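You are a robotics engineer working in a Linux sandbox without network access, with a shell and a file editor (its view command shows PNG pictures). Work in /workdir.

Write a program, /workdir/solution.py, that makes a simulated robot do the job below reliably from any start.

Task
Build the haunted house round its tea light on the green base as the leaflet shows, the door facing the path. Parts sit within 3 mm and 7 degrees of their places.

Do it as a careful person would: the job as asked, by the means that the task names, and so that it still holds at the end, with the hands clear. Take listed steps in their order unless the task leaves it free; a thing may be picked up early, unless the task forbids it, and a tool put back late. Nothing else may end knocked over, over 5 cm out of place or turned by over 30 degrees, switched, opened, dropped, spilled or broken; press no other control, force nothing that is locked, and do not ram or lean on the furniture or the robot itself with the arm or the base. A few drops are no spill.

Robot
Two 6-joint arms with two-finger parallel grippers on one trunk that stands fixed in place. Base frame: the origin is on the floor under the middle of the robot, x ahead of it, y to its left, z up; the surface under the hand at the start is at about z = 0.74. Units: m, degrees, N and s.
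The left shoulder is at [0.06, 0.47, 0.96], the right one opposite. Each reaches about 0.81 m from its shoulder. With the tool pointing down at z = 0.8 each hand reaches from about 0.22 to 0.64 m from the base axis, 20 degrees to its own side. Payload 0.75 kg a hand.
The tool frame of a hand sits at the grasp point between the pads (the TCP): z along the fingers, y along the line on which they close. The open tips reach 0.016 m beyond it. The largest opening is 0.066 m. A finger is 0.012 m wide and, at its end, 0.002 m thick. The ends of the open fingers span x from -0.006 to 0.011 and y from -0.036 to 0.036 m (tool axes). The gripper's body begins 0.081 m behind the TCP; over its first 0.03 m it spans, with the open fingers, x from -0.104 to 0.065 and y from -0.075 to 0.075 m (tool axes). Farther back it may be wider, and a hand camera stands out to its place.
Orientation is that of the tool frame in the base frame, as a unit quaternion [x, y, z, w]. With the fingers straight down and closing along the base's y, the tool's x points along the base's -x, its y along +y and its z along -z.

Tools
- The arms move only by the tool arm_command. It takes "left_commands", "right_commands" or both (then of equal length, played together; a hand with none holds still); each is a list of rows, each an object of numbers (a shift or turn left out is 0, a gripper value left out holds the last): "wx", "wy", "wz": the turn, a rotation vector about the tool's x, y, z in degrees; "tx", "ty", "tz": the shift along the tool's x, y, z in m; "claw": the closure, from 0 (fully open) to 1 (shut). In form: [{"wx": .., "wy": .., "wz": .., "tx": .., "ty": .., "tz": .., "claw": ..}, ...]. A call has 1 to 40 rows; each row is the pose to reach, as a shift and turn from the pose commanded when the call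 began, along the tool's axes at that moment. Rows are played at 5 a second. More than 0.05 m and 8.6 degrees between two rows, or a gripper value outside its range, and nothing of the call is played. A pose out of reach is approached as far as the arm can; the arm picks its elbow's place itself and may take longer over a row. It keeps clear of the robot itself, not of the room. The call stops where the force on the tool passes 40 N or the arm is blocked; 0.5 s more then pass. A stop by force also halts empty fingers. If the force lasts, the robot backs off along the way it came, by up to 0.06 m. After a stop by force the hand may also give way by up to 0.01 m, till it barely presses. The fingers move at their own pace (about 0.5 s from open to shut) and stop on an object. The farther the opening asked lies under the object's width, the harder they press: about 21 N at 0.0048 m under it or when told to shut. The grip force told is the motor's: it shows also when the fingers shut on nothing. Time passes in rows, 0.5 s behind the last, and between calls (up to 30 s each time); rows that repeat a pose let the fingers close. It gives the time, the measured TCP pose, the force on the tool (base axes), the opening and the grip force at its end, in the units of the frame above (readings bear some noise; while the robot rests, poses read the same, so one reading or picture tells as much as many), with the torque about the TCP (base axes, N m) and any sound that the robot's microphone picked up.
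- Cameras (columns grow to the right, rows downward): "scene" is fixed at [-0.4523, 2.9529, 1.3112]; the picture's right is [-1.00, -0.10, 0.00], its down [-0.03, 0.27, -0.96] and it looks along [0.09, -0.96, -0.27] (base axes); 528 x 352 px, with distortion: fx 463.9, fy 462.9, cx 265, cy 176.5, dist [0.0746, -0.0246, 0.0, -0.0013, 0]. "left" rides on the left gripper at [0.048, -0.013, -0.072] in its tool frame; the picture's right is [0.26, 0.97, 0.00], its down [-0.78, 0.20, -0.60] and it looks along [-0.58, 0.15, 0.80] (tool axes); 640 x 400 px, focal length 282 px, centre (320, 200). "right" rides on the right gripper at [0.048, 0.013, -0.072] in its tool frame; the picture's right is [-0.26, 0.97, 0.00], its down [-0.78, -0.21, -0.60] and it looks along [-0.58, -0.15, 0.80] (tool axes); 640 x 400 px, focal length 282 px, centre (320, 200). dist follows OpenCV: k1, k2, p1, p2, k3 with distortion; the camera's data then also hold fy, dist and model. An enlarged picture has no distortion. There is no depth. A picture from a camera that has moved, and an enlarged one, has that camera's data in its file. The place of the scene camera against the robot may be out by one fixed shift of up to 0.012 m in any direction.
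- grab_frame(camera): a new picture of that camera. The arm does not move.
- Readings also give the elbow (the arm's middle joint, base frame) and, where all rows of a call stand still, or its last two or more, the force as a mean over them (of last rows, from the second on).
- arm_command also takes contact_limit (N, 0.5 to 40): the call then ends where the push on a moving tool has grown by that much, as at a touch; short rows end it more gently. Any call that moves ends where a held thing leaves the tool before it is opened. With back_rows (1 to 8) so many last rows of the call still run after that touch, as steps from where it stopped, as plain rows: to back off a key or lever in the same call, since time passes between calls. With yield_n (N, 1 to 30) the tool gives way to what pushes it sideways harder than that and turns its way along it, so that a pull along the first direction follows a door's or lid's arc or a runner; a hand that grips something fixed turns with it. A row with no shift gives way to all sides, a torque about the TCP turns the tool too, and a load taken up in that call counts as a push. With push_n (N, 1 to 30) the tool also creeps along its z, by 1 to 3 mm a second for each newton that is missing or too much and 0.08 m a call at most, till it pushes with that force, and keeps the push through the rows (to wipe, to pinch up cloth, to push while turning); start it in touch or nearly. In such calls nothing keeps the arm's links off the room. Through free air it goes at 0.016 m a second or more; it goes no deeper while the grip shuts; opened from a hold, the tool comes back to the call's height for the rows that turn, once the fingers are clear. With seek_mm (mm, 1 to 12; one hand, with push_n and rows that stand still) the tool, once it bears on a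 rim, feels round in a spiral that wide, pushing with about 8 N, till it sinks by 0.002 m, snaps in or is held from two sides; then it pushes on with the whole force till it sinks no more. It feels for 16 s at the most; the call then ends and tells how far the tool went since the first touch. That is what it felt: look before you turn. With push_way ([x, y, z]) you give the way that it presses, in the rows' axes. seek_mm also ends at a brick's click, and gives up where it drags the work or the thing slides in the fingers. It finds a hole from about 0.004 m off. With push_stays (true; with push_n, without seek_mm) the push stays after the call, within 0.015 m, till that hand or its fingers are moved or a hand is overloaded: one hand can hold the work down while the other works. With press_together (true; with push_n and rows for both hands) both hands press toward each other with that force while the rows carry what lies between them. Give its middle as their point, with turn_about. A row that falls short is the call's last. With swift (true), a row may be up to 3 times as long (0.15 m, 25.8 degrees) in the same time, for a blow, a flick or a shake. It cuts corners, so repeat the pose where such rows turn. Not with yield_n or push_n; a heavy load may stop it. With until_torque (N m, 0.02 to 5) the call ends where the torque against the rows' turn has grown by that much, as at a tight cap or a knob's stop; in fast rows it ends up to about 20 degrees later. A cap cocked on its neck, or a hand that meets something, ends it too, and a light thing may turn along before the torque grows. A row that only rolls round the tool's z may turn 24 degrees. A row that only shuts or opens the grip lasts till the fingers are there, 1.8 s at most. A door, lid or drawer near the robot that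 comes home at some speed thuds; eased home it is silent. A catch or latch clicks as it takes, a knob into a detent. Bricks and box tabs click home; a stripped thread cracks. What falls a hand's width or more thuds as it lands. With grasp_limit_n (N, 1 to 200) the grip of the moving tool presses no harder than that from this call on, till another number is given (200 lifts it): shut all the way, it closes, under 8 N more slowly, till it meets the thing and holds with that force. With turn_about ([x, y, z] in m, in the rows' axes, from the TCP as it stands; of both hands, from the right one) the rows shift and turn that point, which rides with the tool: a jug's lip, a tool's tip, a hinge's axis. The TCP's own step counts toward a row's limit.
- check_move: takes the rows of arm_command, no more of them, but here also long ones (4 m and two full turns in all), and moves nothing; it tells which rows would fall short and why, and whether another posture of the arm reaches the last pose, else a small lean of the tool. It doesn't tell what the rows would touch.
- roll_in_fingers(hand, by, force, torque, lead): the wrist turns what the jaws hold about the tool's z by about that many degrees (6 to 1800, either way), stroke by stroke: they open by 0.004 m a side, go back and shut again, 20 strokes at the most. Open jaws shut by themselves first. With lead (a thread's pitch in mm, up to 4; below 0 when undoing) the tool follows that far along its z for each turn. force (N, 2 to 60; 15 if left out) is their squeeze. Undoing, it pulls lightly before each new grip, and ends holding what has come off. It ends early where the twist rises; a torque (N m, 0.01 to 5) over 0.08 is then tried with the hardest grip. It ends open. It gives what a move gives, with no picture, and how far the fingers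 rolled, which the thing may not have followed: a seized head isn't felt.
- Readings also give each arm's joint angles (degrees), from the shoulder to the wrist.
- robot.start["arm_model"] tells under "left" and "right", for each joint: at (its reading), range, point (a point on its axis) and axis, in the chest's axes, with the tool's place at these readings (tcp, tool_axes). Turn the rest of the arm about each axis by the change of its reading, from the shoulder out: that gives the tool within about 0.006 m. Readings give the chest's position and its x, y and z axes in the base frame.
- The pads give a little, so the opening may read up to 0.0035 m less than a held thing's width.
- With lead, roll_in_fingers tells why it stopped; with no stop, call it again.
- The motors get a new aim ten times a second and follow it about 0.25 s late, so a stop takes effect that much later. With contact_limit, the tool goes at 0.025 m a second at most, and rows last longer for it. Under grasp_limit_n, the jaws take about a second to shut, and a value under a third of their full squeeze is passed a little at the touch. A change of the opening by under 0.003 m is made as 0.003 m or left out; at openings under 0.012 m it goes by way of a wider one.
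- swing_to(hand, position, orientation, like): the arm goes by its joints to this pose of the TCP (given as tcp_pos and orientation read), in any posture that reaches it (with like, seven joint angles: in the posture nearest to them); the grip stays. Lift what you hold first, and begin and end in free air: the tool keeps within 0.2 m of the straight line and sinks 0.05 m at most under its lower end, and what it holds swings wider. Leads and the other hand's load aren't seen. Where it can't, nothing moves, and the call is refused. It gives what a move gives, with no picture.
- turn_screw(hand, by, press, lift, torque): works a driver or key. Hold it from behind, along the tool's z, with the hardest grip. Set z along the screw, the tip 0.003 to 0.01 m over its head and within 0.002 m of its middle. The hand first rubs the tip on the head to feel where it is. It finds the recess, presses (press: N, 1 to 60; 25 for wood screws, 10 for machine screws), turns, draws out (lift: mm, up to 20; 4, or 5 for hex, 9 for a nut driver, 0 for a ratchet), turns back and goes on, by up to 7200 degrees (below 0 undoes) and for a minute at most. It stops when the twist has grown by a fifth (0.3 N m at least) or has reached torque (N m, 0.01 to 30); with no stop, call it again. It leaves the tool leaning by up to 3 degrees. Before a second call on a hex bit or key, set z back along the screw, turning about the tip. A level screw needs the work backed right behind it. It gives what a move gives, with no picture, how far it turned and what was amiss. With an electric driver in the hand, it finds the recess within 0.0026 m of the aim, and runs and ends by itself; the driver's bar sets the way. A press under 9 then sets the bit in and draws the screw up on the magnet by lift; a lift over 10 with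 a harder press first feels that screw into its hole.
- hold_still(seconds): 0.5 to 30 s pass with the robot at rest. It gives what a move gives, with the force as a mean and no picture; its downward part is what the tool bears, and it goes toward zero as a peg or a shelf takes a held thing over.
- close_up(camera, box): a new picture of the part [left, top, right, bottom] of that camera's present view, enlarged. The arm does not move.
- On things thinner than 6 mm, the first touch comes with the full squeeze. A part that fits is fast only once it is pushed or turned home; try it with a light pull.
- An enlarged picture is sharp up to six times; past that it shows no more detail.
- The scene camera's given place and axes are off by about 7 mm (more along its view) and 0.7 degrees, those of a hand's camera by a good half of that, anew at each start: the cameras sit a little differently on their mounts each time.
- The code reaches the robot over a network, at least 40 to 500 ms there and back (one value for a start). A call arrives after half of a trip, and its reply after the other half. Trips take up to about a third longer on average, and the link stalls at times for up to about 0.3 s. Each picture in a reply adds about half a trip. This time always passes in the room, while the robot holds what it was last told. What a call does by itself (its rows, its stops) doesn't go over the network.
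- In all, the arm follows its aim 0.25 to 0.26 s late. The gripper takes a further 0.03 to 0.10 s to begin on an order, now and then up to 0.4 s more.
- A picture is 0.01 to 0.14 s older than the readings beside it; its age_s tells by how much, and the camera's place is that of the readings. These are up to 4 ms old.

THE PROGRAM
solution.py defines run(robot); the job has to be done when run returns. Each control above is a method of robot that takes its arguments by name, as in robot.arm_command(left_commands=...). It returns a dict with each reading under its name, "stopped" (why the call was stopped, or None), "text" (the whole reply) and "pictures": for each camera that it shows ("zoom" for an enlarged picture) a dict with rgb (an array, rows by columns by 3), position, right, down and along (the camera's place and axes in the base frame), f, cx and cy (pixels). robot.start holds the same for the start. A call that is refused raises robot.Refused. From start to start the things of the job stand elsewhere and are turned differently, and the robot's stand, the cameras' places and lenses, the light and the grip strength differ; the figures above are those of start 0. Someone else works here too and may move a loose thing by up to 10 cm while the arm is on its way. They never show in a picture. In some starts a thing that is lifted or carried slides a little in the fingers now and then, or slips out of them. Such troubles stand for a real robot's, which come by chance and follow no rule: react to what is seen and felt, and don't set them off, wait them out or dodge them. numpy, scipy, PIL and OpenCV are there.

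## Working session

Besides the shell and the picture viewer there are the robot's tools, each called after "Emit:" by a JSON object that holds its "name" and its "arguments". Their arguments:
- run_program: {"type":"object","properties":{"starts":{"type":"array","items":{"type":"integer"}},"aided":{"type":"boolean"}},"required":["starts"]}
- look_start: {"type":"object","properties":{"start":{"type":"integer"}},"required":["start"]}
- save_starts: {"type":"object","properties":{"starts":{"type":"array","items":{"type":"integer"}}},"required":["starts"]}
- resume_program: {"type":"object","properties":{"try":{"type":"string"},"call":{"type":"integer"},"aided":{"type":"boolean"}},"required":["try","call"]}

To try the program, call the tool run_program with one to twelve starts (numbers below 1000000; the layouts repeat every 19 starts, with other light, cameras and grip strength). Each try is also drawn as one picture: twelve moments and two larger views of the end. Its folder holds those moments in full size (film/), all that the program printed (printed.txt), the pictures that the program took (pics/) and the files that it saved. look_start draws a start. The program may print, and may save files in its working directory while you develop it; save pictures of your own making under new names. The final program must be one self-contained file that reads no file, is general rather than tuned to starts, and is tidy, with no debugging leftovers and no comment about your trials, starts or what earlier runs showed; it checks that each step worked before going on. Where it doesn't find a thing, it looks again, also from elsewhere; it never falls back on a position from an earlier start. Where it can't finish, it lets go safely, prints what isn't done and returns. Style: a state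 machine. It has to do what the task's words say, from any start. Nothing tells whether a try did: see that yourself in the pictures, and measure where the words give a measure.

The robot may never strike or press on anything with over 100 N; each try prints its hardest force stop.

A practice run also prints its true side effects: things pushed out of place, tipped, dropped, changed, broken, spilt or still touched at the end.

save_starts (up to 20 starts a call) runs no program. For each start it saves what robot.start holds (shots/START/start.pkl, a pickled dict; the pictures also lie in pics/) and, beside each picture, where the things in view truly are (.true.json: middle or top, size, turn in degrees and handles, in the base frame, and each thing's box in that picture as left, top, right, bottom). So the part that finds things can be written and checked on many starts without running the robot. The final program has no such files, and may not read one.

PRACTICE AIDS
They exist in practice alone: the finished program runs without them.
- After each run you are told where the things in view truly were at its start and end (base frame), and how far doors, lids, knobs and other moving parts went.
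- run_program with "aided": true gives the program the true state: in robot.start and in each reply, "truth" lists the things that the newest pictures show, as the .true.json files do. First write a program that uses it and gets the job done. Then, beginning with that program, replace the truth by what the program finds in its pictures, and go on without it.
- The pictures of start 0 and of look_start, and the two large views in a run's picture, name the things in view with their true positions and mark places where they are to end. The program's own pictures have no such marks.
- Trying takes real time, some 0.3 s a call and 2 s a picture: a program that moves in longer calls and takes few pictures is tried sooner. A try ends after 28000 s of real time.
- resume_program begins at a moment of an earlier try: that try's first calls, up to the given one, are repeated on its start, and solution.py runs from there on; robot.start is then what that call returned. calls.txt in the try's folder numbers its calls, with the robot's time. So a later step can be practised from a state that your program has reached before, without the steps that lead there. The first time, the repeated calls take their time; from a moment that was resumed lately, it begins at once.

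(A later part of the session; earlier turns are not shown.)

```bash
cd /workdir/src; cat h_plan.py
```

```text
from g_room import *
#---
# ---------------------------------------------------------------- planning

SAFE = 0.022                                    # the least gap on a free way
EXCHANGE = 1.0                                  # the cost of passing a part from hand to hand
RISES = np.array([[0], [0.02], [0.06]])         # heights at which a way in from above is checked


def strain(merit):
    """The cost of a merit, which is 1 at best and 0 at the limit of what can be done."""
    return np.where(merit > 0, (1 - np.minimum(merit, 1)) ** 2, np.inf)


def stretch(arm, tools, rises=RISES):
    """The cost for an arm of taking these tool frames and of rising from them."""
    merit = np.min([ease(arm.chain.joints(raised(tools, rise[0]))) for rise in rises], 0)
    return strain(merit) + 0.1 * (lean_of(tools @ frame(DOWN)) / (45 * DEG)) ** 2


class Move:
    """A way to bring a thing to a seat, or without one to the other hand; the thing's frame is
    to be turned by `turn` first."""

    def __init__(self, cost=np.inf, arm=None, thing=None, seat=None, turn=None, grip=None, width=0.0, slack=0.0):
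        self.cost, self.arm, self.thing, self.seat = cost, arm, thing, seat
        self.turn, self.grip, self.width, self.opening = turn, grip, width, min(width + slack, WIDEST)

    @property
    def pick(self):
        return self.thing.pose @ self.turn @ self.grip

    def like(self, other):
        apart = untwist(inv(self.pick) @ other.pick)
        return self.arm is other.arm and norm(apart[:3]) < 8 * MM and norm(apart[3:]) < 25 * DEG

    def __bool__(self):
        return bool(self.cost < np.inf)

    def __lt__(self, other):
        return self.cost < other.cost


class Planner:
    LOOSE, TIGHT = 11 * MM, 5 * MM              # how much wider than a thing the fingers open

    def __init__(self, room):
        self.room = room
        self.chance = np.random.default_rng(0)
        self.shunned = []                       # picks that have failed: arm, thing and tool frame

    def shun(self, move):
        self.shunned.append((move.arm, move.thing, move.pick))

    def aversion(self, thing, tools):
        """What it costs each arm to take the thing by these tool frames as it has tried in vain."""
        costs = np.zeros((2, *tools.shape[:-2]))
        for arm, other, pick in self.shunned:
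            alike = (tools[..., :3, :3] * pick[:3, :3]).sum((-1, -2)) > 1 + 2 * np.cos(15 * DEG)
            costs[self.room.arms.index(arm)] += 0.25 * alike * (other is thing)
        return costs

    # ---- grips

    def tightness(self, tools, openings, bodies, held=None, wanted=True, rises=RISES):
        """The cost of the open hand's nearness to these bodies; the held one it may just miss."""
        cost = np.full(tools.shape[:-2], np.inf)
        for opening in np.unique(openings):
            some = np.broadcast_to((openings == opening) & wanted, cost.shape)
            if some.any():
                balls = hand_balls(min(opening, WIDEST))
                distinct, which = np.unique(tools[some].round(5), axis=0, return_inverse=True)
                points = apply(np.r_[drawn(distinct, rises[:2, 0]), raised(drawn(distinct, 0.02), rises[2:] - 0.02)], balls[:, :3])
                merit = self.room.gaps(points, balls[:, 3], bodies, True, 6 * MM) / (6 * MM)
                if held:
                    merit = np.minimum(merit, self.room.gaps(points, balls[:, 3], [held], False, 1.5 * MM) / (1.5 * MM))
                cost[some] = strain(merit.min(0))[which.ravel()]
        return cost

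    def picks(self, thing, slack, without=()):
        """The grips for each of a thing's like turns, each as deep as there is room for the
        fingertips, and what they cost each arm."""
        kind, bodies = thing.kind, self.room.solids([thing, *without])
        tools, openings = thing.pose @ kind.turns[:, None] @ kind.grips, np.minimum(kind.widths + slack, WIDEST)
        costs = np.array([stretch(arm, tools) for arm in self.room.arms]) + kind.costs + self.aversion(thing, tools)
        some, lifts = costs.min(0) < np.inf, np.arange(0, 8.6, 0.85) * MM
        options = drawn(tools[some], lifts)
        tips = apply(options, fingertips(np.broadcast_to(openings, some.shape)[some]))
        lift = (self.room.gaps(tips, np.zeros(4), bodies, True, 2 * MM).T - 0.01 * lifts).argmax(1)
        tools[some] = options[lift, np.arange(len(lift))]
        costs[:, some] += strain(1 - lifts[lift] / (10 * MM))
        costs += self.tightness(tools, openings, bodies, thing, some)
        return thing, slack, inv(thing.pose @ kind.turns)[:, None] @ tools, costs + 0.4 * (slack < self.LOOSE)

    def seating(self, thing, seat, slack):
        """What it costs each arm to set a thing into this seat by each grip."""
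        kind, bodies = seat.kind, self.room.solids([thing])
        tools = above(seat.pose @ kind.grips, TABLE + 2 * MM)
        costs = np.array([stretch(arm, tools, np.r_[RISES, [[seat.entry + 0.04]]]) for arm in self.room.arms])
        return costs + self.tightness(tools, kind.widths + slack, bodies, Thing(kind, seat.pose), costs.min(0) < np.inf)

    def best_move(self, picks, seat):
        """The best way to fill the seat by one of these picks."""
        kind, best = seat.kind, Move()
        for thing, slack, grips, costs in picks:
            if costs.min() < best.cost:
                costs = costs + self.seating(thing, seat, slack)[:, None]
                a, k, g = np.unravel_index(costs.argmin(), costs.shape)
                best = min(best, Move(costs[a, k, g], self.room.arms[a], thing, seat, kind.turns[k], grips[k, g],
                                      kind.widths[g], slack))
        return best

    def direct_moves(self, seats, things=None):
        """The best move for each of these seats."""
        moves = [Move()] * len(seats)
        for slack in (self.LOOSE, self.TIGHT):
            for kind in dict.fromkeys(seat.kind for seat, move in zip(seats, moves) if move.cost > 0.7):
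                picks = [self.picks(thing, slack) for thing in things or self.room.spare(kind)]
                moves = [min(move, self.best_move(picks, seat)) if seat.kind is kind else move
                         for seat, move in zip(seats, moves)]
        return moves

    def hardest_move(self, seats):
        """The direct move for that one of the seats which is hardest to fill."""
        return max(filter(None, self.direct_moves(seats)), default=Move())

    def next_move(self, seats):
        """The move that fills one of these seats; a part that has fallen over comes first."""
        spares = list(dict.fromkeys(thing for seat in seats for thing in self.room.spare(seat.kind)))
        for thing in sorted(spares, key=lambda thing: thing.upright):
            fitting = [seat for seat in seats if seat.kind is thing.kind]
            move = self.hardest_move(seats) if thing.upright else min(self.direct_moves(fitting, [thing]))
            if move.cost > 2 * EXCHANGE:
                move = min(move, self.relay(thing, fitting))
            if move:
                break
        return move

    def clearings(self, thing, kept_free=()):
        """Points of bare table that have room for a thing, well away from these others."""
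        room, cells, found = self.room, self.room.cells, []
        free = np.minimum(room.leeway(room.solids([thing])), room.distances(kept_free) - 0.02).ravel() - thing.shape.radius
        for side in SIDES:
            awkward = np.abs(norm(cells[:, :2] - SHOULDER[side][:2]) - 0.42)
            score = 4 * np.minimum(free, 0.04) - np.maximum(awkward, 0.05) - 0.15 * norm(cells - thing.pose[:3, 3])
            score[free < 0.01] = -np.inf
            for _ in range(2):
                if score.max() > -np.inf:
                    found.append(cells[score.argmax()])
                    score[norm(cells - found[-1]) < 0.08] = -np.inf
        return found

    def move_aside(self, thing, kept_free):
        """The move that sets a thing down out of the way of these others."""
        yaws = yaw_of(thing.pose) + np.radians([0, -30, 30])
        seats = [Seat(thing.kind, None, frame(rz(yaw), at)) for at in self.clearings(thing, kept_free) for yaw in yaws]
        return min(self.direct_moves(seats, [thing]), default=Move())

    def stops(self, thing):
        """Seats for setting a held part down: in its holder, or on the table, if need be as it is held."""
        room, kind = self.room, thing.kind
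        rests = kind.rests + [grounded(kind.shape, thing.pose[:3, :3])]
        return [slot for slot in room.empty(room.slots) if slot.kind is kind] + [
            Seat(kind, None, frame(rz(yaw), at) @ rest)
            for at in self.clearings(thing) for rest in rests for yaw in np.radians(np.arange(0, 360, 45))]

    def onward(self, arm, seats):
        """The best way to bring what the arm holds to one of these seats."""
        thing, best = arm.load, Move()
        grips = inv(thing.place @ thing.kind.turns)
        for seat, slack in itertools.product(seats, (self.LOOSE, self.TIGHT)):
            balls = hand_balls(min(arm.opening + slack, WIDEST))
            tools = raised(seat.pose @ grips, np.r_[RISES, [[seat.entry + 0.04]]])
            gaps = self.room.gaps(apply(tools, balls[:, :3]), balls[:, 3], self.room.solids([thing]))
            costs = strain(ease(arm.chain.joints(tools)).min(0) + 0.05) + strain(gaps.min(0) / (6 * MM) + 0.4)
            costs += 0.3 * (np.arange(len(grips)) > 0) + 0.4 * (slack < self.LOOSE)
            k = costs.argmin()
            best = min(best, Move(costs[k], arm, thing, seat, thing.kind.turns[k], grips[k], arm.opening, slack))
        return best

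    # ---- from hand to hand

    def meeting(self, kind, grip, width):
        """What each grip on a thing costs while another hand holds it by this one; either hand
        must be able to draw back till it is free."""
        aloft = shift(2 * UP)
        thing, fingers, palm = Thing(kind, aloft @ inv(grip)), finger_shape(width + self.TIGHT), arm_shape(-0.3 * UP)
        tools = thing.pose @ kind.turns[:, None] @ kind.grips
        hand = [Body(fingers, aloft, 2 * MM), Body(palm, aloft, 15 * MM)]
        costs = 0.15 * (1 + tools[..., 2, 2]) + self.tightness(tools, kind.widths + self.LOOSE, hand, thing, rises=RISES[:1])
        for theirs, mine in ((aloft, backed(tools)), (backed(aloft), tools)):
            hand = [Body(shape, theirs, Arm.berth + SAFE) for shape in (finger_shape(WIDEST), palm)]
            costs += self.tightness(mine, WIDEST, hand, None, costs < np.inf, RISES[:1])
        return costs

    def prospects(self, thing, seats):
        """What it costs each arm from each grip on to get the thing into one of the seats, if need
        be by passing it on once."""
        kind = thing.kind
        direct = np.min([self.seating(thing, seat, self.LOOSE) for seat in seats], 0)
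        costs = direct.copy()
        for a, own in enumerate(direct + kind.costs):
            for g in np.argsort(own)[:24:4]:
                passed = own[g] + 2 * EXCHANGE + self.meeting(kind, kind.grips[g], kind.widths[g]).min(0)
                costs[1 - a] = np.minimum(costs[1 - a], passed)
        return costs + kind.costs

    def offerings(self, arm, thing):
        """Postures between the arms in which this one may hold a thing out, and their costs."""
        x, y, z, tilt, bearing, roll = grid((0.3, 0.39, 0.48), np.arange(-0.2, 0.21, 0.1), (0.13, 0.19, 0.26),
                                            *map(np.radians, ((20, 45, 70, 95), (-50, -25, 0, 25, 50), range(0, 360, 30)))).T
        bearing += np.arctan2(y - SHOULDER[arm.side][1], x - SHOULDER[arm.side][0])
        tools = frame(rz(bearing) @ ry(np.pi - tilt) @ rz(roll), np.c_[x, y, TABLE + z])
        postures = arm.chain.joints(tools)
        costs = strain(np.minimum(ease(postures), ease(arm.chain.joints(backed(tools)))) - 0.2) + 2 * z
        some = self.chance.permutation(np.flatnonzero(costs < np.inf))[:2500]
        balls = np.r_[hand_balls(WIDEST)[:18], [(0, 0, 0, 1.5 * thing.shape.radius)]]
        some = some[self.room.gaps(*arm.chain.body(postures[some], balls), self.room.solids([thing])) > SAFE]
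        return postures[some], costs[some]

    def exchange(self, giver, thing, grip, width, prospects, offerings):
        """The best move by which the other arm takes over a thing that is held by this grip."""
        room, kind, taker = self.room, thing.kind, self.room.other(giver)
        costs = prospects[room.arms.index(taker)] + self.meeting(kind, grip, width) + EXCHANGE
        turns, grips = np.unravel_index(np.argsort(costs, None)[:40], costs.shape)
        postures, efforts = offerings
        tools = giver.chain.tool(postures)[:, None] @ inv(grip) @ kind.turns[turns] @ kind.grips[grips]
        reaches = taker.chain.joints(np.array([tools, backed(tools)]))
        costs = costs[turns, grips] + efforts[:, None] + strain(ease(reaches).min(0) - 0.2)
        costs += self.aversion(thing, tools)[room.arms.index(taker)]
        for p, n in zip(*np.unravel_index(np.argsort(costs, None)[:600:3], costs.shape)):
            points, radii = taker.chain.body(reaches[:, p, n], hand_balls(WIDEST)[:18])
            if costs[p, n] < np.inf and room.gaps(points, radii, room.solids([thing])).min() > SAFE + 0.01:
                other = Body(giver.shape_at(postures[p]), giver.chain.tool(postures[p]), 0)
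                if (room.gaps(points, radii, [other]) > [0.012, giver.berth + SAFE]).all():
                    g = grips[n]
                    move = Move(costs[p, n], taker, thing, None, kind.turns[turns[n]], kind.grips[g], kind.widths[g], self.LOOSE)
                    move.offer = postures[p]
                    return move
        return Move()

    def relay(self, thing, seats):
        """The best pick of a thing from which it can reach one of the seats by way of the other hand."""
        kind, best, tried = thing.kind, Move(), []
        prospects, offerings = self.prospects(thing, seats), [self.offerings(arm, thing) for arm in self.room.arms]
        for _, slack, grips, costs in (self.picks(thing, slack) for slack in (self.LOOSE, self.TIGHT)):
            for a, k, g in zip(*np.unravel_index(np.argsort(costs, None)[:(costs < np.inf).sum()], costs.shape)):
                move = Move(costs[a, k, g], self.room.arms[a], thing, None, kind.turns[k], grips[k, g], kind.widths[g], slack)
                if len(tried) < 12 and move.cost + 1.5 * EXCHANGE < best.cost and not any(move.like(other) for other in tried):
                    tried.append(move)
                    move.cost += self.exchange(move.arm, thing, move.grip, move.width, prospects, offerings[a]).cost
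                    best = min(best, move)
        return best

    def handing_over(self, arm, seats):
        """The best move by which the other arm takes over what this one holds, for one of these seats."""
        thing = arm.load
        return self.exchange(arm, thing, inv(thing.place), arm.opening, self.prospects(thing, seats), self.offerings(arm, thing))
< truncated lines 259-275 >
...kind, room.base.pose @ place)
                costs = np.array(picks[kind]) + self.tightness(part.pose @ kind.grips, kind.widths + self.LOOSE, built, part)
                best = np.full((len(costs), len(sites)), 3.0)
                for a, arm in enumerate(room.arms):
                    some = costs[:, a].min(0) < 2
                    reach = stretch(arm, sites[:, None] @ (place @ kind.grips[some]), RISES[::2])
                    best = np.minimum(best, (costs[:, a][:, None, some] + reach).min(-1, initial=3))
                total += (best ** 1.5).mean(0)
        return total

    def slides(self):
        """Ways to slide the base, the most promising first: the effort, its poses, and what lies in the way."""
        room, here = self.room, self.room.base.pose
        now = np.r_[here[:2, 3], yaw_of(here)]
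        goals = grid(np.arange(0.28, 0.58, 0.02), np.arange(-0.1, 0.2, 0.02), now[2] + np.radians(np.arange(-120, 121, 15)))
        ways = np.linspace(now, np.r_[[now], goals], 12, axis=1)
        ways = frame(rz(ways[..., 2]), ways * [1, 1, 0] + TABLE * UP)
        corners = level(rect(186, 146), 0) * MM
        rim = np.concatenate([np.linspace(a, b, 14, False) for a, b in zip(corners, np.roll(corners, 1, 0))])

        def gaps(chart):
            gap = room.read(chart, apply(ways, rim)).min(-1)
            return gap[:, -1], gap.min(1) >= np.minimum(0.014, gap[:, 0] - 2 * MM)

        others = [thing for thing in room.solids([room.base]) if thing.parent is None]
        loose = [thing for thing in others if len(thing.kind.grips)]
        gap, free = gaps(room.leeway([thing for thing in others if thing not in loose]))
        ways, gap = ways[free], gap[free]
        blocked = np.array([~gaps(room.distances([thing]))[1] for thing in loose]).reshape(len(loose), len(ways))
        moved = untwist(inv(ways[:, 0]) @ ways[:, -1])
        effort = 2 * norm(moved[:, :3]) + 0.12 * norm(moved[:, 3:])
        effort += 0.3 * (effort > MM) + 0.3 * blocked.sum(0) + 0.3 * strain(gap / 0.035 + 0.01)
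        effort += strain(room.read(room.leeway([]), ways[:, -1, :3, 3]) / 0.2 + 0.01)
        cost = effort + self.building_costs(ways[:, -1])
        while cost.min() < np.inf:
            k = cost.argmin()
            yield effort[k], ways[k], [thing for thing, row in zip(loose, blocked) if row[k]]
            apart = untwist(inv(ways[k, -1]) @ ways[:, -1])
            cost[(norm(apart[:, :3]) < 0.035) & (norm(apart[:, 3:]) < 20 * DEG)] = np.inf

    def slide_move(self, way):
        """The best hold on the base for sliding it through these poses."""
        room, tools = self.room, way[[0, 4, 8, -1], None] @ BASE.grips
        costs = np.array([stretch(arm, tools).max(0) for arm in room.arms]) + BASE.costs
        costs += self.aversion(room.base, tools[0])
        house = [thing for thing in room.stack(room.base) if thing is not room.base]
        for bodies, some in ((room.solids([room.base, *house]), tools), (house, tools[:1])):
            costs += self.tightness(some, BASE.widths + self.TIGHT, bodies, None, costs.min(0) < np.inf).max(0)
        a, g = np.unravel_index(costs.argmin(), costs.shape)
        move = Move(costs[a, g], room.arms[a], room.base, Seat(BASE, None, way[-1]), np.eye(4), BASE.grips[g],
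                    BASE.widths[g], self.TIGHT)
        move.way = way
        return move

    def rehearse(self, way, blockers):
        """The moves that clear this way and slide the base along it, and the cost of all from there on."""
        room, moves, cost = self.room, [], 0.0
        with room.supposing():
            for thing in blockers + [room.base] * (not np.allclose(way[0], way[-1])):
                moves.append(self.slide_move(way) if thing is room.base else
                             self.move_aside(thing, [Thing(BASE, pose) for pose in way]))
                if moves[-1]:
                    thing.settle(moves[-1].seat)
            while all(moves) and room.steps_left():
                seats = room.steps_left()[0]
                move = self.hardest_move(seats)
                cost += min(move.cost, 3) ** 1.5
                (move.thing if move else room.spare(seats[0].kind)[0]).settle(move.seat if move else seats[0])
        return moves, cost + sum(move.cost for move in moves)

    def arrangement(self):
        """The moves that bring the base to the best site for building."""
        best, rehearsed = (np.inf, []), 0
        for effort, way, blockers in itertools.islice(self.slides(), 60):
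            moves, cost = self.rehearse(way, blockers)
            best = min(best, (effort + cost, moves), key=lambda pair: pair[0])
            rehearsed += cost < np.inf
            if rehearsed >= np.clip(best[0] - 1.5, 1, 6):
                break
        return best[1]

    # ---- ways

    def way_up(self, arm, posture, gap=SAFE, least=0.0):
        """Postures straight up from this one, at least that far, till the arm is that clear."""
        heights = np.arange(0, 0.2, 0.01)
        postures = arm.chain.joints(raised(arm.chain.tool(posture), heights))
        postures = postures[:max(np.cumprod(ease(postures) > min(ease(posture), 0) - 0.15).sum(), 1)]
        clearance = self.room.clearance(arm, postures)
        enough = (clearance >= gap) & (heights[:len(postures)] >= least)
        return postures[:1 + (enough.argmax() if enough.any() else (clearance + 0.02 * heights[:len(postures)]).argmax())]

    def is_free(self, arm, corners, needed):
        """Whether the arm stays that clear on its way through these postures."""
        dense = np.concatenate([np.linspace(a, b, int(np.abs(b - a).max() / (2 * DEG)) + 2)
                                for a, b in zip(corners, corners[1:])])
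        return all(self.room.clearance(arm, some).min() >= needed for some in (dense[::5], dense))

    def outlets(self, arm, posture, needed):
        """The posture, and those over it or nearer to the shoulder that are freely reached from it."""
        tool = arm.chain.tool(posture)
        inward = unit((SHOULDER[arm.side] - tool[:3, 3]) * [1, 1, 0])
        shifted = arm.chain.joints(shift(grid((0.03, 0.07, 0.13), (0, 0.05, 0.12)) @ [UP, inward]) @ tool)
        lifted = posture + np.outer([-8, -16, -24], [0, DEG, 0, 0, 0, 0])
        return [posture] + [q for q in np.r_[shifted, lifted]
                            if ease(q) > min(ease(posture), 0.1) - 0.1 and self.is_free(arm, [posture, q], needed)]

    def route(self, arm, start, goal):
        """The postures through which a free way leads from start to goal, if there is one."""
        needed = min(SAFE, self.room.clearance(arm, np.array([start, goal])).min()) - 4 * MM
        if self.is_free(arm, [start, goal], needed):
            return [goal]
        routes = [[a, b] for a in self.outlets(arm, start, needed) for b in self.outlets(arm, goal, needed)]
        for k in self.chance.integers(len(routes), size=120):
            via = np.mean(routes[k], 0) + np.radians(self.chance.normal([0, -15, 10, 0, 0, 0], [20, 15, 25, 30, 25, 30]))
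            routes += [[routes[k][0], via, routes[k][1]]] * bool(ease(via) > 0.1)
        routes.sort(key=lambda vias: norm(np.diff([start, *vias, goal], axis=0) * [2, 2, 1.5, 1, 1, 0.5]).sum())
        return next((vias + [goal] for vias in routes if self.is_free(arm, vias, needed)), None)

    def low_route(self, arm, start, goal):
        """A route on which a part that slips from the hand falls as little as can be, and onto open table."""
        room, held, step = self.room, arm.load, 0.022
        first, last = apply(arm.chain.tool(np.array([start, goal])) @ held.place, held.shape.middle[None])[:, 0]
        count = int(max(norm(last - first) / step, np.abs(goal - start).max() / (10 * DEG))) + 2
        line = arm.chain.tool(np.linspace(start, goal, count))
        line[:, :3, 3] += np.linspace(first, last, count) * [1, 1, 0] - apply(line @ held.place, held.shape.middle[None])[:, 0]
        levels = np.arange(TABLE + 0.03, max(first[2], last[2], TABLE + 0.1) + 0.06, step) / step
        nodes = np.r_[[(0, 0, first[2] / step), (count - 1, 0, last[2] / step)], grid(range(count), range(-6, 7), levels)]
        tools = shift(step * nodes[:, 1:] @ [unit(np.cross(UP, last - first)), UP]) @ line[nodes[:, 0].astype(int)]
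        postures = arm.chain.joints(tools)
        needed = min(SAFE, room.clearance(arm, postures[:2]).min()) - 4 * MM
        free = ease(postures) > min(*ease(postures[:2]), 0.15) - 0.05
        free[free] = room.clearance(arm, postures[free]) > needed
        nodes, postures, corners = nodes[free], postures[free], apply(tools[free] @ held.place, held.shape.corners)
        at = corners.mean(1)
        harm = (corners[..., 2].min(1) - TABLE + 0.01) * (5 - 4 * np.minimum(room.read(room.leeway([]), at) / 0.12, 1)
                                                          + 1.5 * (room.read(room.distances(room.solids([held])), at) < 0.03))
        a, b = cKDTree(nodes).query_pairs(1.8, output_type='ndarray').T
        length = norm(at[a] - at[b]) + 0.1 * np.abs(postures[a] - postures[b]).max(1) ** 2 + MM
        _, towards = dijkstra(csr_matrix((length * (harm[a] + harm[b]), (a, b)), (len(nodes),) * 2), False, 1, True)
        path = [0]
        while towards[path[-1]] >= 0:
            path.append(towards[path[-1]])
        route = postures[path]
        route[1:-1] = (route[:-2] + route[1:-1] + route[2:]) / 3
        return path[-1] == 1 and self.is_free(arm, route, needed - 8 * MM) and list(route[1:])

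    def way(self, arm, goal):
        """The legs, each with its pace, up out of a tight place, over to the goal and down into it."""
        up, down = self.way_up(arm, arm.q), self.way_up(arm, goal)[::-1]
        other = [self.room.other(arm)]
        near, far = (self.room.gaps(*arm.chain.body(q, arm.balls()), other, False).min() for q in (up[:1], np.r_[up, down]))
        if far > min(near, 0.01) - 4 * MM:
            route = arm.load and self.low_route(arm, up[-1], down[0]) or self.route(arm, up[-1], down[0])
            return route and [(up[1:], 0.015), (route, 0.022 if arm.load else 0.04), (down[1:], 0.015)]
        return None

    def follow(self, arm, way):
        if not way:
            raise Trouble(f'the {arm.side} arm finds no free way')
        for postures, pace in way:
            if len(postures):
                arm.travel(postures, pace)

    def rise(self, arm, least=0.0):
        self.follow(arm, [(self.way_up(arm, arm.q, SAFE, least)[1:], 0.015)])

    def withdraw(self, arm):
        """Takes the open hand up and away; from under a thing it first draws back along its fingers."""
        balls = hand_balls(arm.opening)
        points = apply(raised(arm.pose, np.arange(1, 12) * 5 * MM), balls[:, :3])
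        if lean_of(arm.pose @ frame(DOWN)) > 45 * DEG and self.room.gaps(points, balls[:, 3], self.room.solids(), False).min() < 0:
            arm.glide(backed(arm.pose, 0.04))
        self.rise(arm, 0.02)

    def go(self, arm, goal):
        """Takes the arm to a posture; if it must, the other arm makes room first."""
        if np.abs(goal - arm.q).max() > 0.5 * DEG:
            way, other = self.way(arm, goal), self.room.other(arm)
            if not way:
                self.follow(other, self.way(other, aside(other)))
            self.follow(arm, way or self.way(arm, goal))

    # ---- lookouts

    def lookout(self, arm, points, distances, without=(), worker=None, used=()):
        """How well these points can be seen at best, and the posture for it. It shuns the eye
        points `used` and the other arm's postures `worker`, the last of which may block the view."""
        room, other, middle = self.room, self.room.other(arm), points.mean(0)
        postures = np.r_[[arm.q], arm.chain.lookouts(middle, distances, (25, 38, 52, 68))]
        effort = 0.1 * np.abs(postures - arm.q).max(1) + 0.1 * (np.arange(len(postures)) > 0)
        tried = np.unique(np.r_[np.argsort(effort)[:80], self.chance.permutation(len(postures))[:240]])
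        clear = room.clearance(arm, postures[tried]) > np.where(tried > 0, SAFE + 0.01, SAFE - 0.01)
        blocker = other.shape, other.pose
        if worker is not None:
            theirs, their_radii = other.chain.body(worker, hand_balls(WIDEST)[:20])
            mine, my_radii = arm.chain.body(postures[tried], hand_balls(WIDEST)[[0, 5, 10, 12, 15, 16, 17, 20, 21]])
            apart = cdist(mine.reshape(-1, 3), theirs.reshape(-1, 3)) - np.tile(their_radii, len(worker))
            clear &= (apart.min(1).reshape(len(tried), -1) - my_radii).min(1) > 0.11
            blocker = other.shape_at(worker[-1]), other.chain.tool(worker[-1])
        best = -np.inf, None
        for k in sorted(tried[clear], key=lambda k: effort[k]):
            view = arm.view(postures[k])
            bonus = -effort[k] - 2 * max(norm(view.eye - middle) - distances[1], 0)
            bonus -= sum(max(1 - norm(view.eye - eye) / 0.18, 0) for eye in used)
            if 1 + bonus > best[0]:
                view = view.among(room.solids(without))
                view.blockers.append(blocker)
                best = max(best, (view.sees(points).mean() + bonus, postures[k]), key=lambda pair: pair[0])
        return best

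    def watch(self, move, used=()):
        """Takes the idle arm out of the other's way, to where it sees the seat."""
        arm, idle = move.arm, self.room.other(move.arm)
        if not move.seat:
            return self.go(idle, aside(idle))
        ends = arm.chain.joints(raised(np.array([move.pick, move.seat.pose @ move.grip]), np.array([[0.1], [0.02]])))
        worker = np.r_[np.linspace(*ends[0], 6), ends[1]]
        points = Thing(move.thing.kind, raised(move.seat.pose, move.seat.entry)).points(24)
        points[::2] += 0.03 * UP
        _, posture = self.lookout(idle, points, (0.3, 0.38, 0.46), [move.thing], worker, used)
        return self.go(idle, aside(idle) if posture is None else posture)

    def hover(self, move):
        """The posture over a pick from which the hand's own camera sees the thing best."""
        arm, points = move.arm, move.thing.points()
        starts = arm.chain.joints(move.pick @ shift(np.outer([0, -0.025, -0.05], UP)))
        postures = [self.way_up(arm, q, least=0.02)[-1] for k, q in enumerate(starts) if k == 0 or ease(q) > 0]
        return max(postures, key=lambda q: round(arm.view(q).sees(points).mean(), 1))


def overviews(arm):
    """Postures high over the table's near edge from which an arm sees its half of the table."""
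    eyes = np.array([(0.16, 0.4, 0.42), (0.32, 0.5, 0.42), (0.42, 0.42, 0.39), (0.26, 0.2, 0.36), (0.18, 0.12, 0.42)])
    aims = np.array([(0.42, 0.36, 0), (0.32, 0.43, 0), (0.5, 0.08, 0), (0.68, 0.1, 0.05), (0.42, 0.04, 0)])
    return arm.chain.looking(*(points * [1, OUTWARD[arm.side], 1] + TABLE * UP for points in (eyes, aims)))


def aside(arm):
    """A posture in which an arm is out of the other's way."""
    return overviews(arm)[0]
```

```bash
cd /workdir/src; cat i_scout.py g_room.py
```

```text
from h_plan import *
#---
# ---------------------------------------------------------------- finding things

class Scout:
    """Finds the things and keeps the room's knowledge of them true."""

    SURE = 5.5                                  # the worth of a fit that needs no closer look

    def __init__(self, room, planner):
        self.room, self.planner = room, planner
        self.refuted = []

    def look(self, arm, points=None, border=0.0):
        return arm.picture(points, border).among([self.room.other(arm), self.room.deck])

    def fit(self, things, pictures, covs, doubt):
        """Fits these things together, each with what it bears without much play."""
        room, fits = self.room, []
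        apart = things + [part for part in room.things if part.kind is not POST and part not in room.spare(part.kind)]
        for thing, cov in zip(things, covs):
            views = [picture.among(room.solids(room.stack(thing, apart))) for picture in pictures]
            pose = levelled(thing.pose) if thing.kind in PLATES else thing.pose
            fits.append(Fit(views, room.whole(thing, apart)[0], pose, cov))
        return fit_edges(fits, doubt)

    def refit(self, thing, picture):
        """Corrects the pose of a thing that stands about where it is thought to; tells if it does."""
        fit = self.limbered(thing, *self.fit([thing], [picture], [level_spread(thing.pose, 4, 4, 0.7, 0.4)], 3 * MM))
        if not fit.good:
            poses = shift(thing.pose[:3, 3]) @ frame(rz(np.radians(np.arange(-45, 46, 7.5))) @ thing.pose[:3, :3])
            view = picture.among(self.room.solids(self.room.stack(thing)))
            fit = self.limbered(thing, find(view, *self.room.whole(thing), poses, 0.02, (10, 10, 0.7, 0.4)))
        if fit.good:
            thing.put(fit.pose)
        return fit.good

    def recheck(self, thing, arm):
        """Looks by this arm, and if need be from elsewhere, whether a thing stands about where
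        it is thought to; if not, it is lost."""
        if not self.refit(thing, self.look(arm, thing.points(), 0.03)):
            if not self.refit(thing, self.close_look(thing.points(), self.room.stack(thing), [arm.view().eye])):
                thing.lose()
        return not thing.lost

    def limbered(self, holder, fit):
        """The fit of a holder, made again after finding how the parts lean in its slots."""
        room = self.room
        parts = [part for part in room.stack(holder) if part.parent is holder and part.seat in room.slots]
        if not parts or fit.share < 0.45:
            return fit
        for part in parts:
            views = [picture.among([Body(room.whole(holder, [part])[0], fit.pose, 0)]) for picture in fit.pictures]
            poses = fit.pose @ part.seat.spot @ frame(rx(np.radians([0, -6, 6])))
            fits = [fit_edges([Fit(views, part.shape, pose, spread((0.7, 0.5, 0.5), (2, 0.7, 0.7)))], 2 * MM)[0] for pose in poses]
            best = max(fits, key=lambda each: each.worth + 0.5 * (each is fits[0]))
            if best.good:
                part.place = inv(fit.pose) @ best.pose
        return fit_edges([Fit(fit.pictures, room.whole(holder)[0], fit.pose, level_spread(fit.pose, 1, 1, 0.7, 0.4))], 2 * MM)[0]

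    # ---- lost things

    def match(self, picture, thing, at, rests, window, doubts=(30, 10, 1, 0.5)):
        """The best fit of a thing that lies near this point in one of these ways."""
        kind, (shape, colours) = thing.kind, self.room.whole(thing)
        yaws = np.radians(np.arange(-120, -59, 10) if kind is LEAFLET else np.arange(0, 360, 12))
        poses = [frame(rz(yaw), at) @ rest for rest in rests
                 for yaw in yaws[:len(yaws) if lean_of(rest) > DEG else len(yaws) // len(kind.turns) + 1]]
        return find(picture, shape, colours, poses, window, doubts)

    def refutals(self, thing, pose):
        """The eye points from which the thing has been looked for there in vain."""
        return [eye for kind, at, eye in self.refuted if kind is thing.kind and norm(at - apply(pose, kind.shape.middle)) < 0.03]

    def candidates(self, thing, pictures):
        """Fits of a lost thing in wide pictures; the best, and the nearest to where it was, come first."""
        room, (shape, colours), found = self.room, self.room.whole(thing), []
        views, places = [picture.among(room.solids()) for picture in pictures], room.places()
        solids = [other for other in room.solids() if other.kind not in PLATES or other.kind.colours[0] in colours]
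        fits = [self.match(view, thing, at, thing.kind.rests, 0.5 * shape.radius)
                for picture, view in zip(pictures, views) for at in picture.among(solids).hints(shape, colours, places)]
        if thing.place is not None:
            tops = [apply(plate.pose, 14 * MM * UP) for plate in solids if plate.kind in PLATES and norm((plate.pose - thing.pose)[:2, 3]) < 0.2]
            fits += [self.match(view, thing, top, [rest], 0.08) for view in views for top in tops if view.sees(top[None])[0]
                     for rest in thing.kind.rests]

        def rank(fit):
            return (0 if thing.place is None else 10 * norm((fit.pose - thing.pose)[:2, 3])) - fit.worth

        for fit in sorted(fits, key=rank):
            new = all(norm(apply(other.pose, shape.middle) - apply(fit.pose, shape.middle)) > 0.015 for other in found)
            if len(found) < 5 and new and len(self.refutals(thing, fit.pose)) < 2:
                views.sort(key=lambda view: view is not fit.pictures[0])
                found += fit_edges([Fit(list(views), shape, fit.pose, level_spread(fit.pose, 5, 5, 1, 0.5))], 3 * MM)
        return sorted(found, key=rank)

    def close_look(self, points, without, used=()):
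        """An enlarged picture of these points by the arm that is best placed for it."""
        options = [(*self.planner.lookout(arm, points, (0.22, 0.32, 0.42), without, None, used), arm)
                   for arm in self.room.arms if not arm.load]
        _, posture, arm = max(options, key=lambda option: option[0])
        if posture is not None:
            self.planner.go(arm, posture)
        return self.look(arm, points, 0.025)

    def confirm(self, thing, pose):
        """Looks closely whether a lost thing lies near this pose, and how."""
        room, kind, (shape, colours) = self.room, thing.kind, self.room.whole(thing)
        middle, used = apply(pose, kind.shape.middle), self.refutals(thing, pose)
        points, ground = Thing(kind, pose).points(), np.r_[middle[:2], apply(pose, shape.corners)[:, 2].min()]
        views = [self.close_look(points, [], used).among(room.solids())]
        fits = [self.match(views[0], thing, ground, [rest], 0.03) for rest in kind.rests]
        fit = self.limbered(thing, max(fits, key=lambda fit: fit.worth + 0.3 * (fit is fits[0])))
        if fit.share < 0.8 and max(fit.tint(colours) for fit in fits) > 0.3:
            views.append(self.close_look(points, [], used + [views[0].eye]).among(room.solids()))
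            lying = [fit_edges([Fit(views, shape, fit.pose, level_spread(fit.pose, 5, 5, 1, 0.5))], 3 * MM)[0] for fit in fits]
            leaning = tumble(views, shape, colours, pose) if len(kind.rests) > 1 else []
            leaning = [fit for fit in leaning if apply(fit.pose, shape.corners)[:, 2].min() > TABLE - 3 * MM]
            fit = max(lying + leaning, key=lambda fit: fit.worth + 0.4 * (fit in lying) - 9 * (fit.tint(colours) < 0.4))
        if fit.good and fit.worth > 1.5 and fit.tint(colours) >= 0.4:
            thing.put(fit.pose)
        else:
            self.refuted.append((kind, middle, views[0].eye))

    def try_seats(self, thing):
        """Looks whether a lost part sits in an empty seat near which it was last, or lies on that."""
        room, last = self.room, thing.pose
        for seat in room.empty(room.slots) + sum(room.steps_left()[:1], []):
            near = norm((seat.pose - last)[:2, 3]) < 0.025
            if thing.lost and near and seat.kind is thing.kind and not seat.support.root.lost:
                thing.settle(seat)
                (seen, _, sits), = self.gauge([thing], [self.close_look(thing.points(), [thing])])
                if not (seen and sits):
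                    thing.lose()
                    self.confirm(thing, raised(seat.pose, min(seat.entry, 10 * MM)))

    def seek(self, thing, pictures):
        """Looks for a lost thing in these pictures, and then closely at what resembles it."""
        for fit in self.candidates(thing, pictures)[:2]:
            if thing.lost and fit.worth > self.SURE:
                thing.put(fit.pose)
            elif thing.lost and fit.worth > -2 and fit.tint(self.room.whole(thing)[1]) > 0.3:
                self.confirm(thing, fit.pose)
        if thing.kind is WALL_RACK and not thing.lost:
            self.find_door(thing)

    def find_door(self, holder):
        """Makes sure, by looks at the walls' faces, at which end of their holder the door wall stands."""
        room, stack, pictures = self.room, self.room.stack(holder), []
        points, edge_on = np.vstack([thing.points(12) for thing in stack]), apply(holder.pose, grid((-0.2, 0, 0.2), [0], [0.22]))
        for _ in range(3):
            pictures.append(self.close_look(points, stack, [*edge_on, *(picture.eye for picture in pictures)]))
            fits = []
            for turn in (0, np.pi):
                with room.supposing():
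                    holder.put(holder.pose @ frame(rz(turn)))
                    fits.append(self.limbered(holder, *self.fit([holder], pictures, [level_spread(holder.pose, 4, 4, 0.7, 0.4)], 4 * MM)))
            if abs(fits[0].worth - fits[1].worth) > 2:
                break
        holder.put(max(fits, key=lambda fit: fit.worth).pose)

    def sweep(self, pictures, near=()):
        """Yields wide pictures: these, or else such as the arms can take at once, and then ever
        new ones of the places that have been seen least, above all near these points."""
        room, used = self.room, []
        arms, places = [arm for arm in room.arms if not arm.load], room.places()[::11] + 0.012 * UP
        places = places[room.gaps(places[:, None], np.zeros(1), room.solids(), False) > 0]
        wanted = np.ones(len(places)) + sum(30 * np.exp(-(norm((places - point)[:, :2]) / 0.15) ** 2) for point in near)
        close, pictures = cdist(places, places) < 0.08, pictures or [self.look(arm) for arm in arms]
        for _ in range(14):
            yield pictures
            for picture in pictures:
                wanted[picture.among(room.solids()).sees(places) & (norm(places - picture.eye) < 0.5)] *= 0.3
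            patch, pictures = np.flatnonzero(close[(close @ wanted).argmax()]), []
            for arm in arms:
                merit, posture = self.planner.lookout(arm, places[patch[np.argsort(-wanted[patch])[:30]]], (0.22, 0.3, 0.4), used=used)
                if merit > 0:
                    self.planner.go(arm, posture)
                    pictures.append(self.look(arm))
                    used = used[-5:] + [pictures[-1].eye]
            wanted[patch] *= 0.3

    # ---- calibration

    def study(self, calibration, picture):
        """Adds the base as this picture shows it to the calibration; tells whether it agrees."""
        base = self.room.base
        poses = base.pose @ frame(rz(np.radians([0, -4, 4, -8, 8])))
        fit = find(picture, BASE.shape, BASE.colours, poses, 0.04, (20, 4, 20, 4))
        agrees = fit.share > 0.78 and fit.count > 100 and calibration.add(picture, fit)
        if agrees:
            base.put(calibration.base)
        return agrees

    def calibrate(self, calibration, arm):
        """Views the base from the postures that tell the most about the arm's errors."""
        room, used, wanted = self.room, [], 5
        while wanted and len(used) < 9:
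            corners = apply(room.base.pose, BASE.shape.corners)
            postures = arm.chain.lookouts(corners.mean(0), (0.27, 0.33, 0.4, 0.48), (40, 52, 64, 78))
            postures = [q for q in postures[room.clearance(arm, postures) > 0.05]
                        if not DECK.shape.hides(arm.view(q).eye, corners, 5 * MM).any()]
            posture = max(postures, key=lambda q: calibration.worth(arm.side, q) - 0.5 * np.abs(q - arm.q).max()
                          - 9 * any(np.abs(q - other).max() < 25 * DEG for other in used))
            used.append(posture)
            self.planner.go(arm, posture)
            wanted -= self.study(calibration, self.look(arm, corners, 0.03))
        self.planner.go(arm, aside(arm))
        return wanted == 0

    # ---- parts in the hand and in the house

    def sight(self, arm, support):
        """Measures what the arm holds, together with a support if given; tells whether each was seen."""
        thing = arm.load
        things = [thing] + [support] * bool(support)
        points = np.vstack([each.points() for each in things])
        pictures = [self.look(arm), self.look(self.room.other(arm), points, 0.012)]
        pad = adjoint(inv(thing.place) @ shift(PAD))
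        covs = [pad @ spread((3, 1, 3), (2, 5, 2)) @ pad.T] + [level_spread(each.pose, 3, 2, 0.7, 0.4) for each in things[1:]]
        fits = self.fit(things, pictures, covs, 2.5 * MM)
        if fits[0].share < 0.75:
            thing.put(self.slid(fits[0], arm.pose @ shift(PAD), covs[0]).pose, arm)
        if support and not fits[1].good:
            self.refit(support.root, pictures[1])
        if min(fit.share for fit in fits) < 0.75:
            fits = self.fit(things, pictures, covs, 2 * MM)
        for each, fit in zip(things, fits):
            if fit.good:
                each.correct(fit.pose)
        return fits[0].good, fits[-1].good or not support

    def slid(self, fit, pad, cov):
        """The best fit of a held part that may have slid and turned between the pads."""
        best = fit
        for x, z, turn in np.r_[grid((0, -4, 4), (0, 4, 9), (0, -9, 9, -20, 20)), grid([0], (0, 6), range(-96, 97, 8))]:
            pose = pad @ frame(ry(turn * DEG), (x * MM, 0, z * MM)) @ inv(pad) @ fit.expected
            if best.share < 0.8:
                best = max(best, *fit_edges([Fit(fit.pictures, fit.shape, pose, cov)], 3 * MM), key=lambda fit: fit.worth)
        return best

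    def gauge(self, parts, pictures):
        """For each of these seated parts: whether it is seen, its pose, and whether it sits well."""
        supports = list(dict.fromkeys(part.parent for part in parts))
        for support in supports:
            fit, = self.fit([support], pictures, [level_spread(support.pose, 3, 2, 0.7, 0.4)], 4 * MM)
            if fit.good:
                support.correct(fit.pose)
            else:
                self.refit(support.root, pictures[-1])
        things = list(dict.fromkeys(supports + parts))
        covs = [spread(3, 3) if thing in parts else level_spread(thing.pose, 3, 2, 0.7, 0.4) for thing in things]
        fits = dict(zip(things, self.fit(things, pictures, covs, 2.5 * MM)))
        found = []
        for part in parts:
            fit, below = fits[part], fits[part.parent]
            middle = shift(part.shape.middle)
            off = untwist(inv((below if below.good else part.parent).pose @ part.seat.spot @ middle) @ fit.pose @ middle)
            found.append((fit.good, fit.pose, norm(off[:3]) < 2.5 * MM and norm(off[3:]) < 6 * DEG))
        return found

    def verify(self, part, pictures):
        """Whether a part sits well, by these pictures and more if need be; if not, notes what has become of it."""
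        points = np.r_[part.points(), part.parent.points()]
        for more in (2, 1, 0):
            (seen, pose, sits), = self.gauge([part], pictures)
            if seen and sits:
                return True
            if more:
                pictures = pictures + [self.close_look(points, [part], [picture.eye for picture in pictures])]
        if seen:
            part.put(pose)
        else:
            part.lose()
        return False
from f_arm import *
#---
# ---------------------------------------------------------------- the room

Body = collections.namedtuple('Body', 'shape pose berth')


class Thing:
    """A thing at a place on its parent: a holder, a part of the house, an arm, or else the room."""

    def __init__(self, kind, place=None, parent=None):
        self.kind, self.shape, self.place, self.parent = kind, kind.shape, place, parent
        self.berth = {LEAFLET: 8 * MM, DECK: 4 * MM}.get(kind, 0)
        self.lost = place is None
        self.seat = None

    @property
    def pose(self):
        return self.parent.pose @ self.place if self.parent else self.place

    @property
    def root(self):
        """The thing at the bottom of its stack."""
        return self.parent.root if isinstance(self.parent, Thing) else self

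    @property
    def upright(self):
        return lean_of(self.pose) < 12 * DEG

    def under(self, other):
        """Whether this is the other thing or bears it."""
        return other is self or isinstance(other.parent, Thing) and self.under(other.parent)

    def put(self, pose, parent=None):
        self.parent, self.seat, self.lost = parent, None, False
        self.correct(pose)

    def correct(self, pose):
        self.place = inv(self.parent.pose) @ pose if self.parent else pose

    def settle(self, seat):
        self.place, self.parent, self.seat, self.lost = seat.spot, seat.support, seat, False
        return self

    def lose(self):
        self.put(self.pose)
        self.lost = True

    def points(self, most=40):
        balls = self.kind.balls
        return apply(self.pose, balls[np.linspace(0, len(balls) - 1, most).astype(int), :3])


class Seat:
    """Where a part is to go: a spot on a support, or on the table if that is None."""

    def __init__(self, kind, support, spot, entry=0.0):
        self.kind, self.support, self.spot, self.entry = kind, support, spot, entry

    @property
    def pose(self):
        return self.support.pose @ self.spot if self.support else self.spot


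class Room:
    """What is known of the things, the arms and the table."""

    CELL = 5 * MM
    AXES = np.arange(0.15, 0.85, CELL), np.arange(-0.62, 0.62, CELL)

    def __init__(self, arms):
        self.arms = arms
        self.things = [Thing(kind) for kind in (BASE, LEAFLET, WALL_RACK, POST_RACK, STOREY, ROOF, LIGHT, CHIMNEY, CHIMNEY)]
        self.base, self.leaflet, self.deck = *self.things[:2], Thing(DECK, np.eye(4))
        self.slots = [Seat(kind, rack, place, 10 * MM) for rack in self.things for kind, place in RACKED.get(rack.kind, [])]
        self.things += [Thing(slot.kind).settle(slot) for slot in self.slots]
        self.steps = [[Seat(kind, self.every(support)[0], place, kind.entry) for kind, support, place in step]
                      for step in STEPS]
        self.cells = level(grid(*self.AXES), TABLE)
        self.bare = np.zeros([len(axis) for axis in self.AXES], bool)
        self.clutter = np.full(self.bare.shape, 0.025)          # how high unknown things may stand

    def every(self, kind):
        return [thing for thing in self.things if thing.kind is kind]

    def empty(self, seats):
        return [seat for seat in seats if all(thing.seat is not seat for thing in self.things)]

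    def steps_left(self):
        return [self.empty(step) for step in self.steps if self.empty(step)]

    def spare(self, kind):
        """The things of this kind that aren't yet part of the house."""
        return [thing for thing in self.every(kind) if not any(thing.seat in step for step in self.steps)]

    @contextlib.contextmanager
    def supposing(self):
        """Whatever is done to the things within is forgotten afterwards."""
        states = [dict(vars(thing)) for thing in self.things]
        yield
        for thing, state in zip(self.things, states):
            vars(thing).update(state)

    def other(self, arm):
        return self.arms[arm is self.arms[0]]

    def holder(self):
        return next((arm for arm in self.arms if arm.load), None)

    def solids(self, without=()):
        return [thing for thing in self.things + [self.deck] if not thing.root.lost and thing not in without]

    def stack(self, bottom, without=()):
        """A thing and all that it bears, but for the stacks of these others."""
        return [thing for thing in self.things if bottom.under(thing) and not thing.lost or thing is bottom
                if not any(other is not bottom and bottom.under(other) and other.under(thing) for other in without)]

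    def whole(self, bottom, without=()):
        """The shape and the colours of such a stack."""
        shape, stack = Shape(), self.stack(bottom, without)
        for thing in stack:
            local = np.eye(4)
            step = thing
            while step is not bottom:
                local, step = step.place @ local, step.parent
            shape.join(thing.shape, local)
        return shape, sorted({colour for thing in stack for colour in thing.kind.colours})

    def gaps(self, points, radii, bodies, table=True, enough=0.055):
        """The least gap, up to `enough`, between each set of balls and these bodies, or the table
        with what may be on it."""
        gap, squares = np.full(points.shape[:-1], enough), np.einsum('...k,...k', points, points)
        if table:
            gap = np.minimum(gap, points[..., 2] - TABLE - (radii > 0.01) * self.read(self.clutter, points) - radii)
        for body in bodies:
            shape, pose, reach = body.shape, body.pose, radii + body.berth
            middle = apply(pose, shape.middle)
            near = squares - points @ (2 * middle) < (shape.radius + reach + enough) ** 2 - middle @ middle
            if near.any():
                reach = np.broadcast_to(reach, near.shape)[near]
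                gap[near] = np.minimum(gap[near], shape.clearance(apply(inv(pose), points[near]), reach + enough) - reach)
        return gap.min(-1)

    def clearance(self, arm, postures):
        """How clear the arm is of all else; it keeps high and near while things are unknown."""
        points, radii = arm.chain.body(postures, arm.balls())
        gap = self.gaps(points, radii, self.solids([arm.load]) + [self.other(arm)])
        if any(thing.lost for thing in self.things):
            gap = np.minimum(gap, (points[..., 2] - radii).min(-1) - TABLE - 0.09)
        if self.leaflet.lost:
            gap = np.minimum(gap, 0.6 - (points[..., 0] + radii).max(-1))
        return gap

    def places(self):
        """Points all over the table and the plates on it, as far as an arm reaches."""
        reached = cdist(self.cells[:, :2], [at[:2] for at in SHOULDER.values()]).min(1) < 0.78
        places = self.cells[reached & ((self.cells[:, :2] > WORKTOP[0] - 0.02) & (self.cells[:, :2] < WORKTOP[1])).all(1)]
        for plate in self.solids():
            if plate.kind in PLATES:
                places[plate.shape.clearance(apply(inv(plate.pose), places + 5 * MM * UP)) < 0, 2] += 14 * MM
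        return places

    def chart(self, pictures):
        """Notes where these pictures show the table bare, or a known thing on it."""
        for picture in pictures:
            seen = picture.among([self.leaflet] * (not self.leaflet.lost)).sees(self.cells)
            self.bare.ravel()[seen] |= picture.shows(['table'], picture.project(self.cells[seen]))
        self.bare |= self.distances(self.solids([self.leaflet, self.deck])) < 0.02
        self.clutter = np.where(self.leeway([]) < 0.025, 0.025, 0.002)

    def distances(self, things):
        """A map of how far the cells of the table are from these things."""
        covered = np.zeros(self.bare.shape, np.uint8)
        for thing in things:
            cv2.fillConvexPoly(covered, cv2.convexHull(self.cell_of(apply(thing.pose, thing.shape.corners))[:, ::-1]), 1)
        return cv2.distanceTransform(1 - covered, cv2.DIST_L2, 5) * self.CELL

    def leeway(self, things):
        """The same, but also from all that isn't bare table."""
        bare = cv2.morphologyEx(self.bare.astype(np.uint8), cv2.MORPH_CLOSE, np.ones((5, 5)))
        bare[[0, -1]] = bare[:, [0, -1]] = 0
        return np.minimum(cv2.distanceTransform(bare, cv2.DIST_L2, 5) * self.CELL, self.distances(things))

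    def cell_of(self, points):
        cells = (points[..., :2] - [axis[0] for axis in self.AXES]) / self.CELL
        return np.clip(cells.round(), 0, np.subtract(self.bare.shape, 1)).astype(np.int32)

    def read(self, chart, points):
        cells = self.cell_of(points)
        return chart[cells[..., 0], cells[..., 1]]
```

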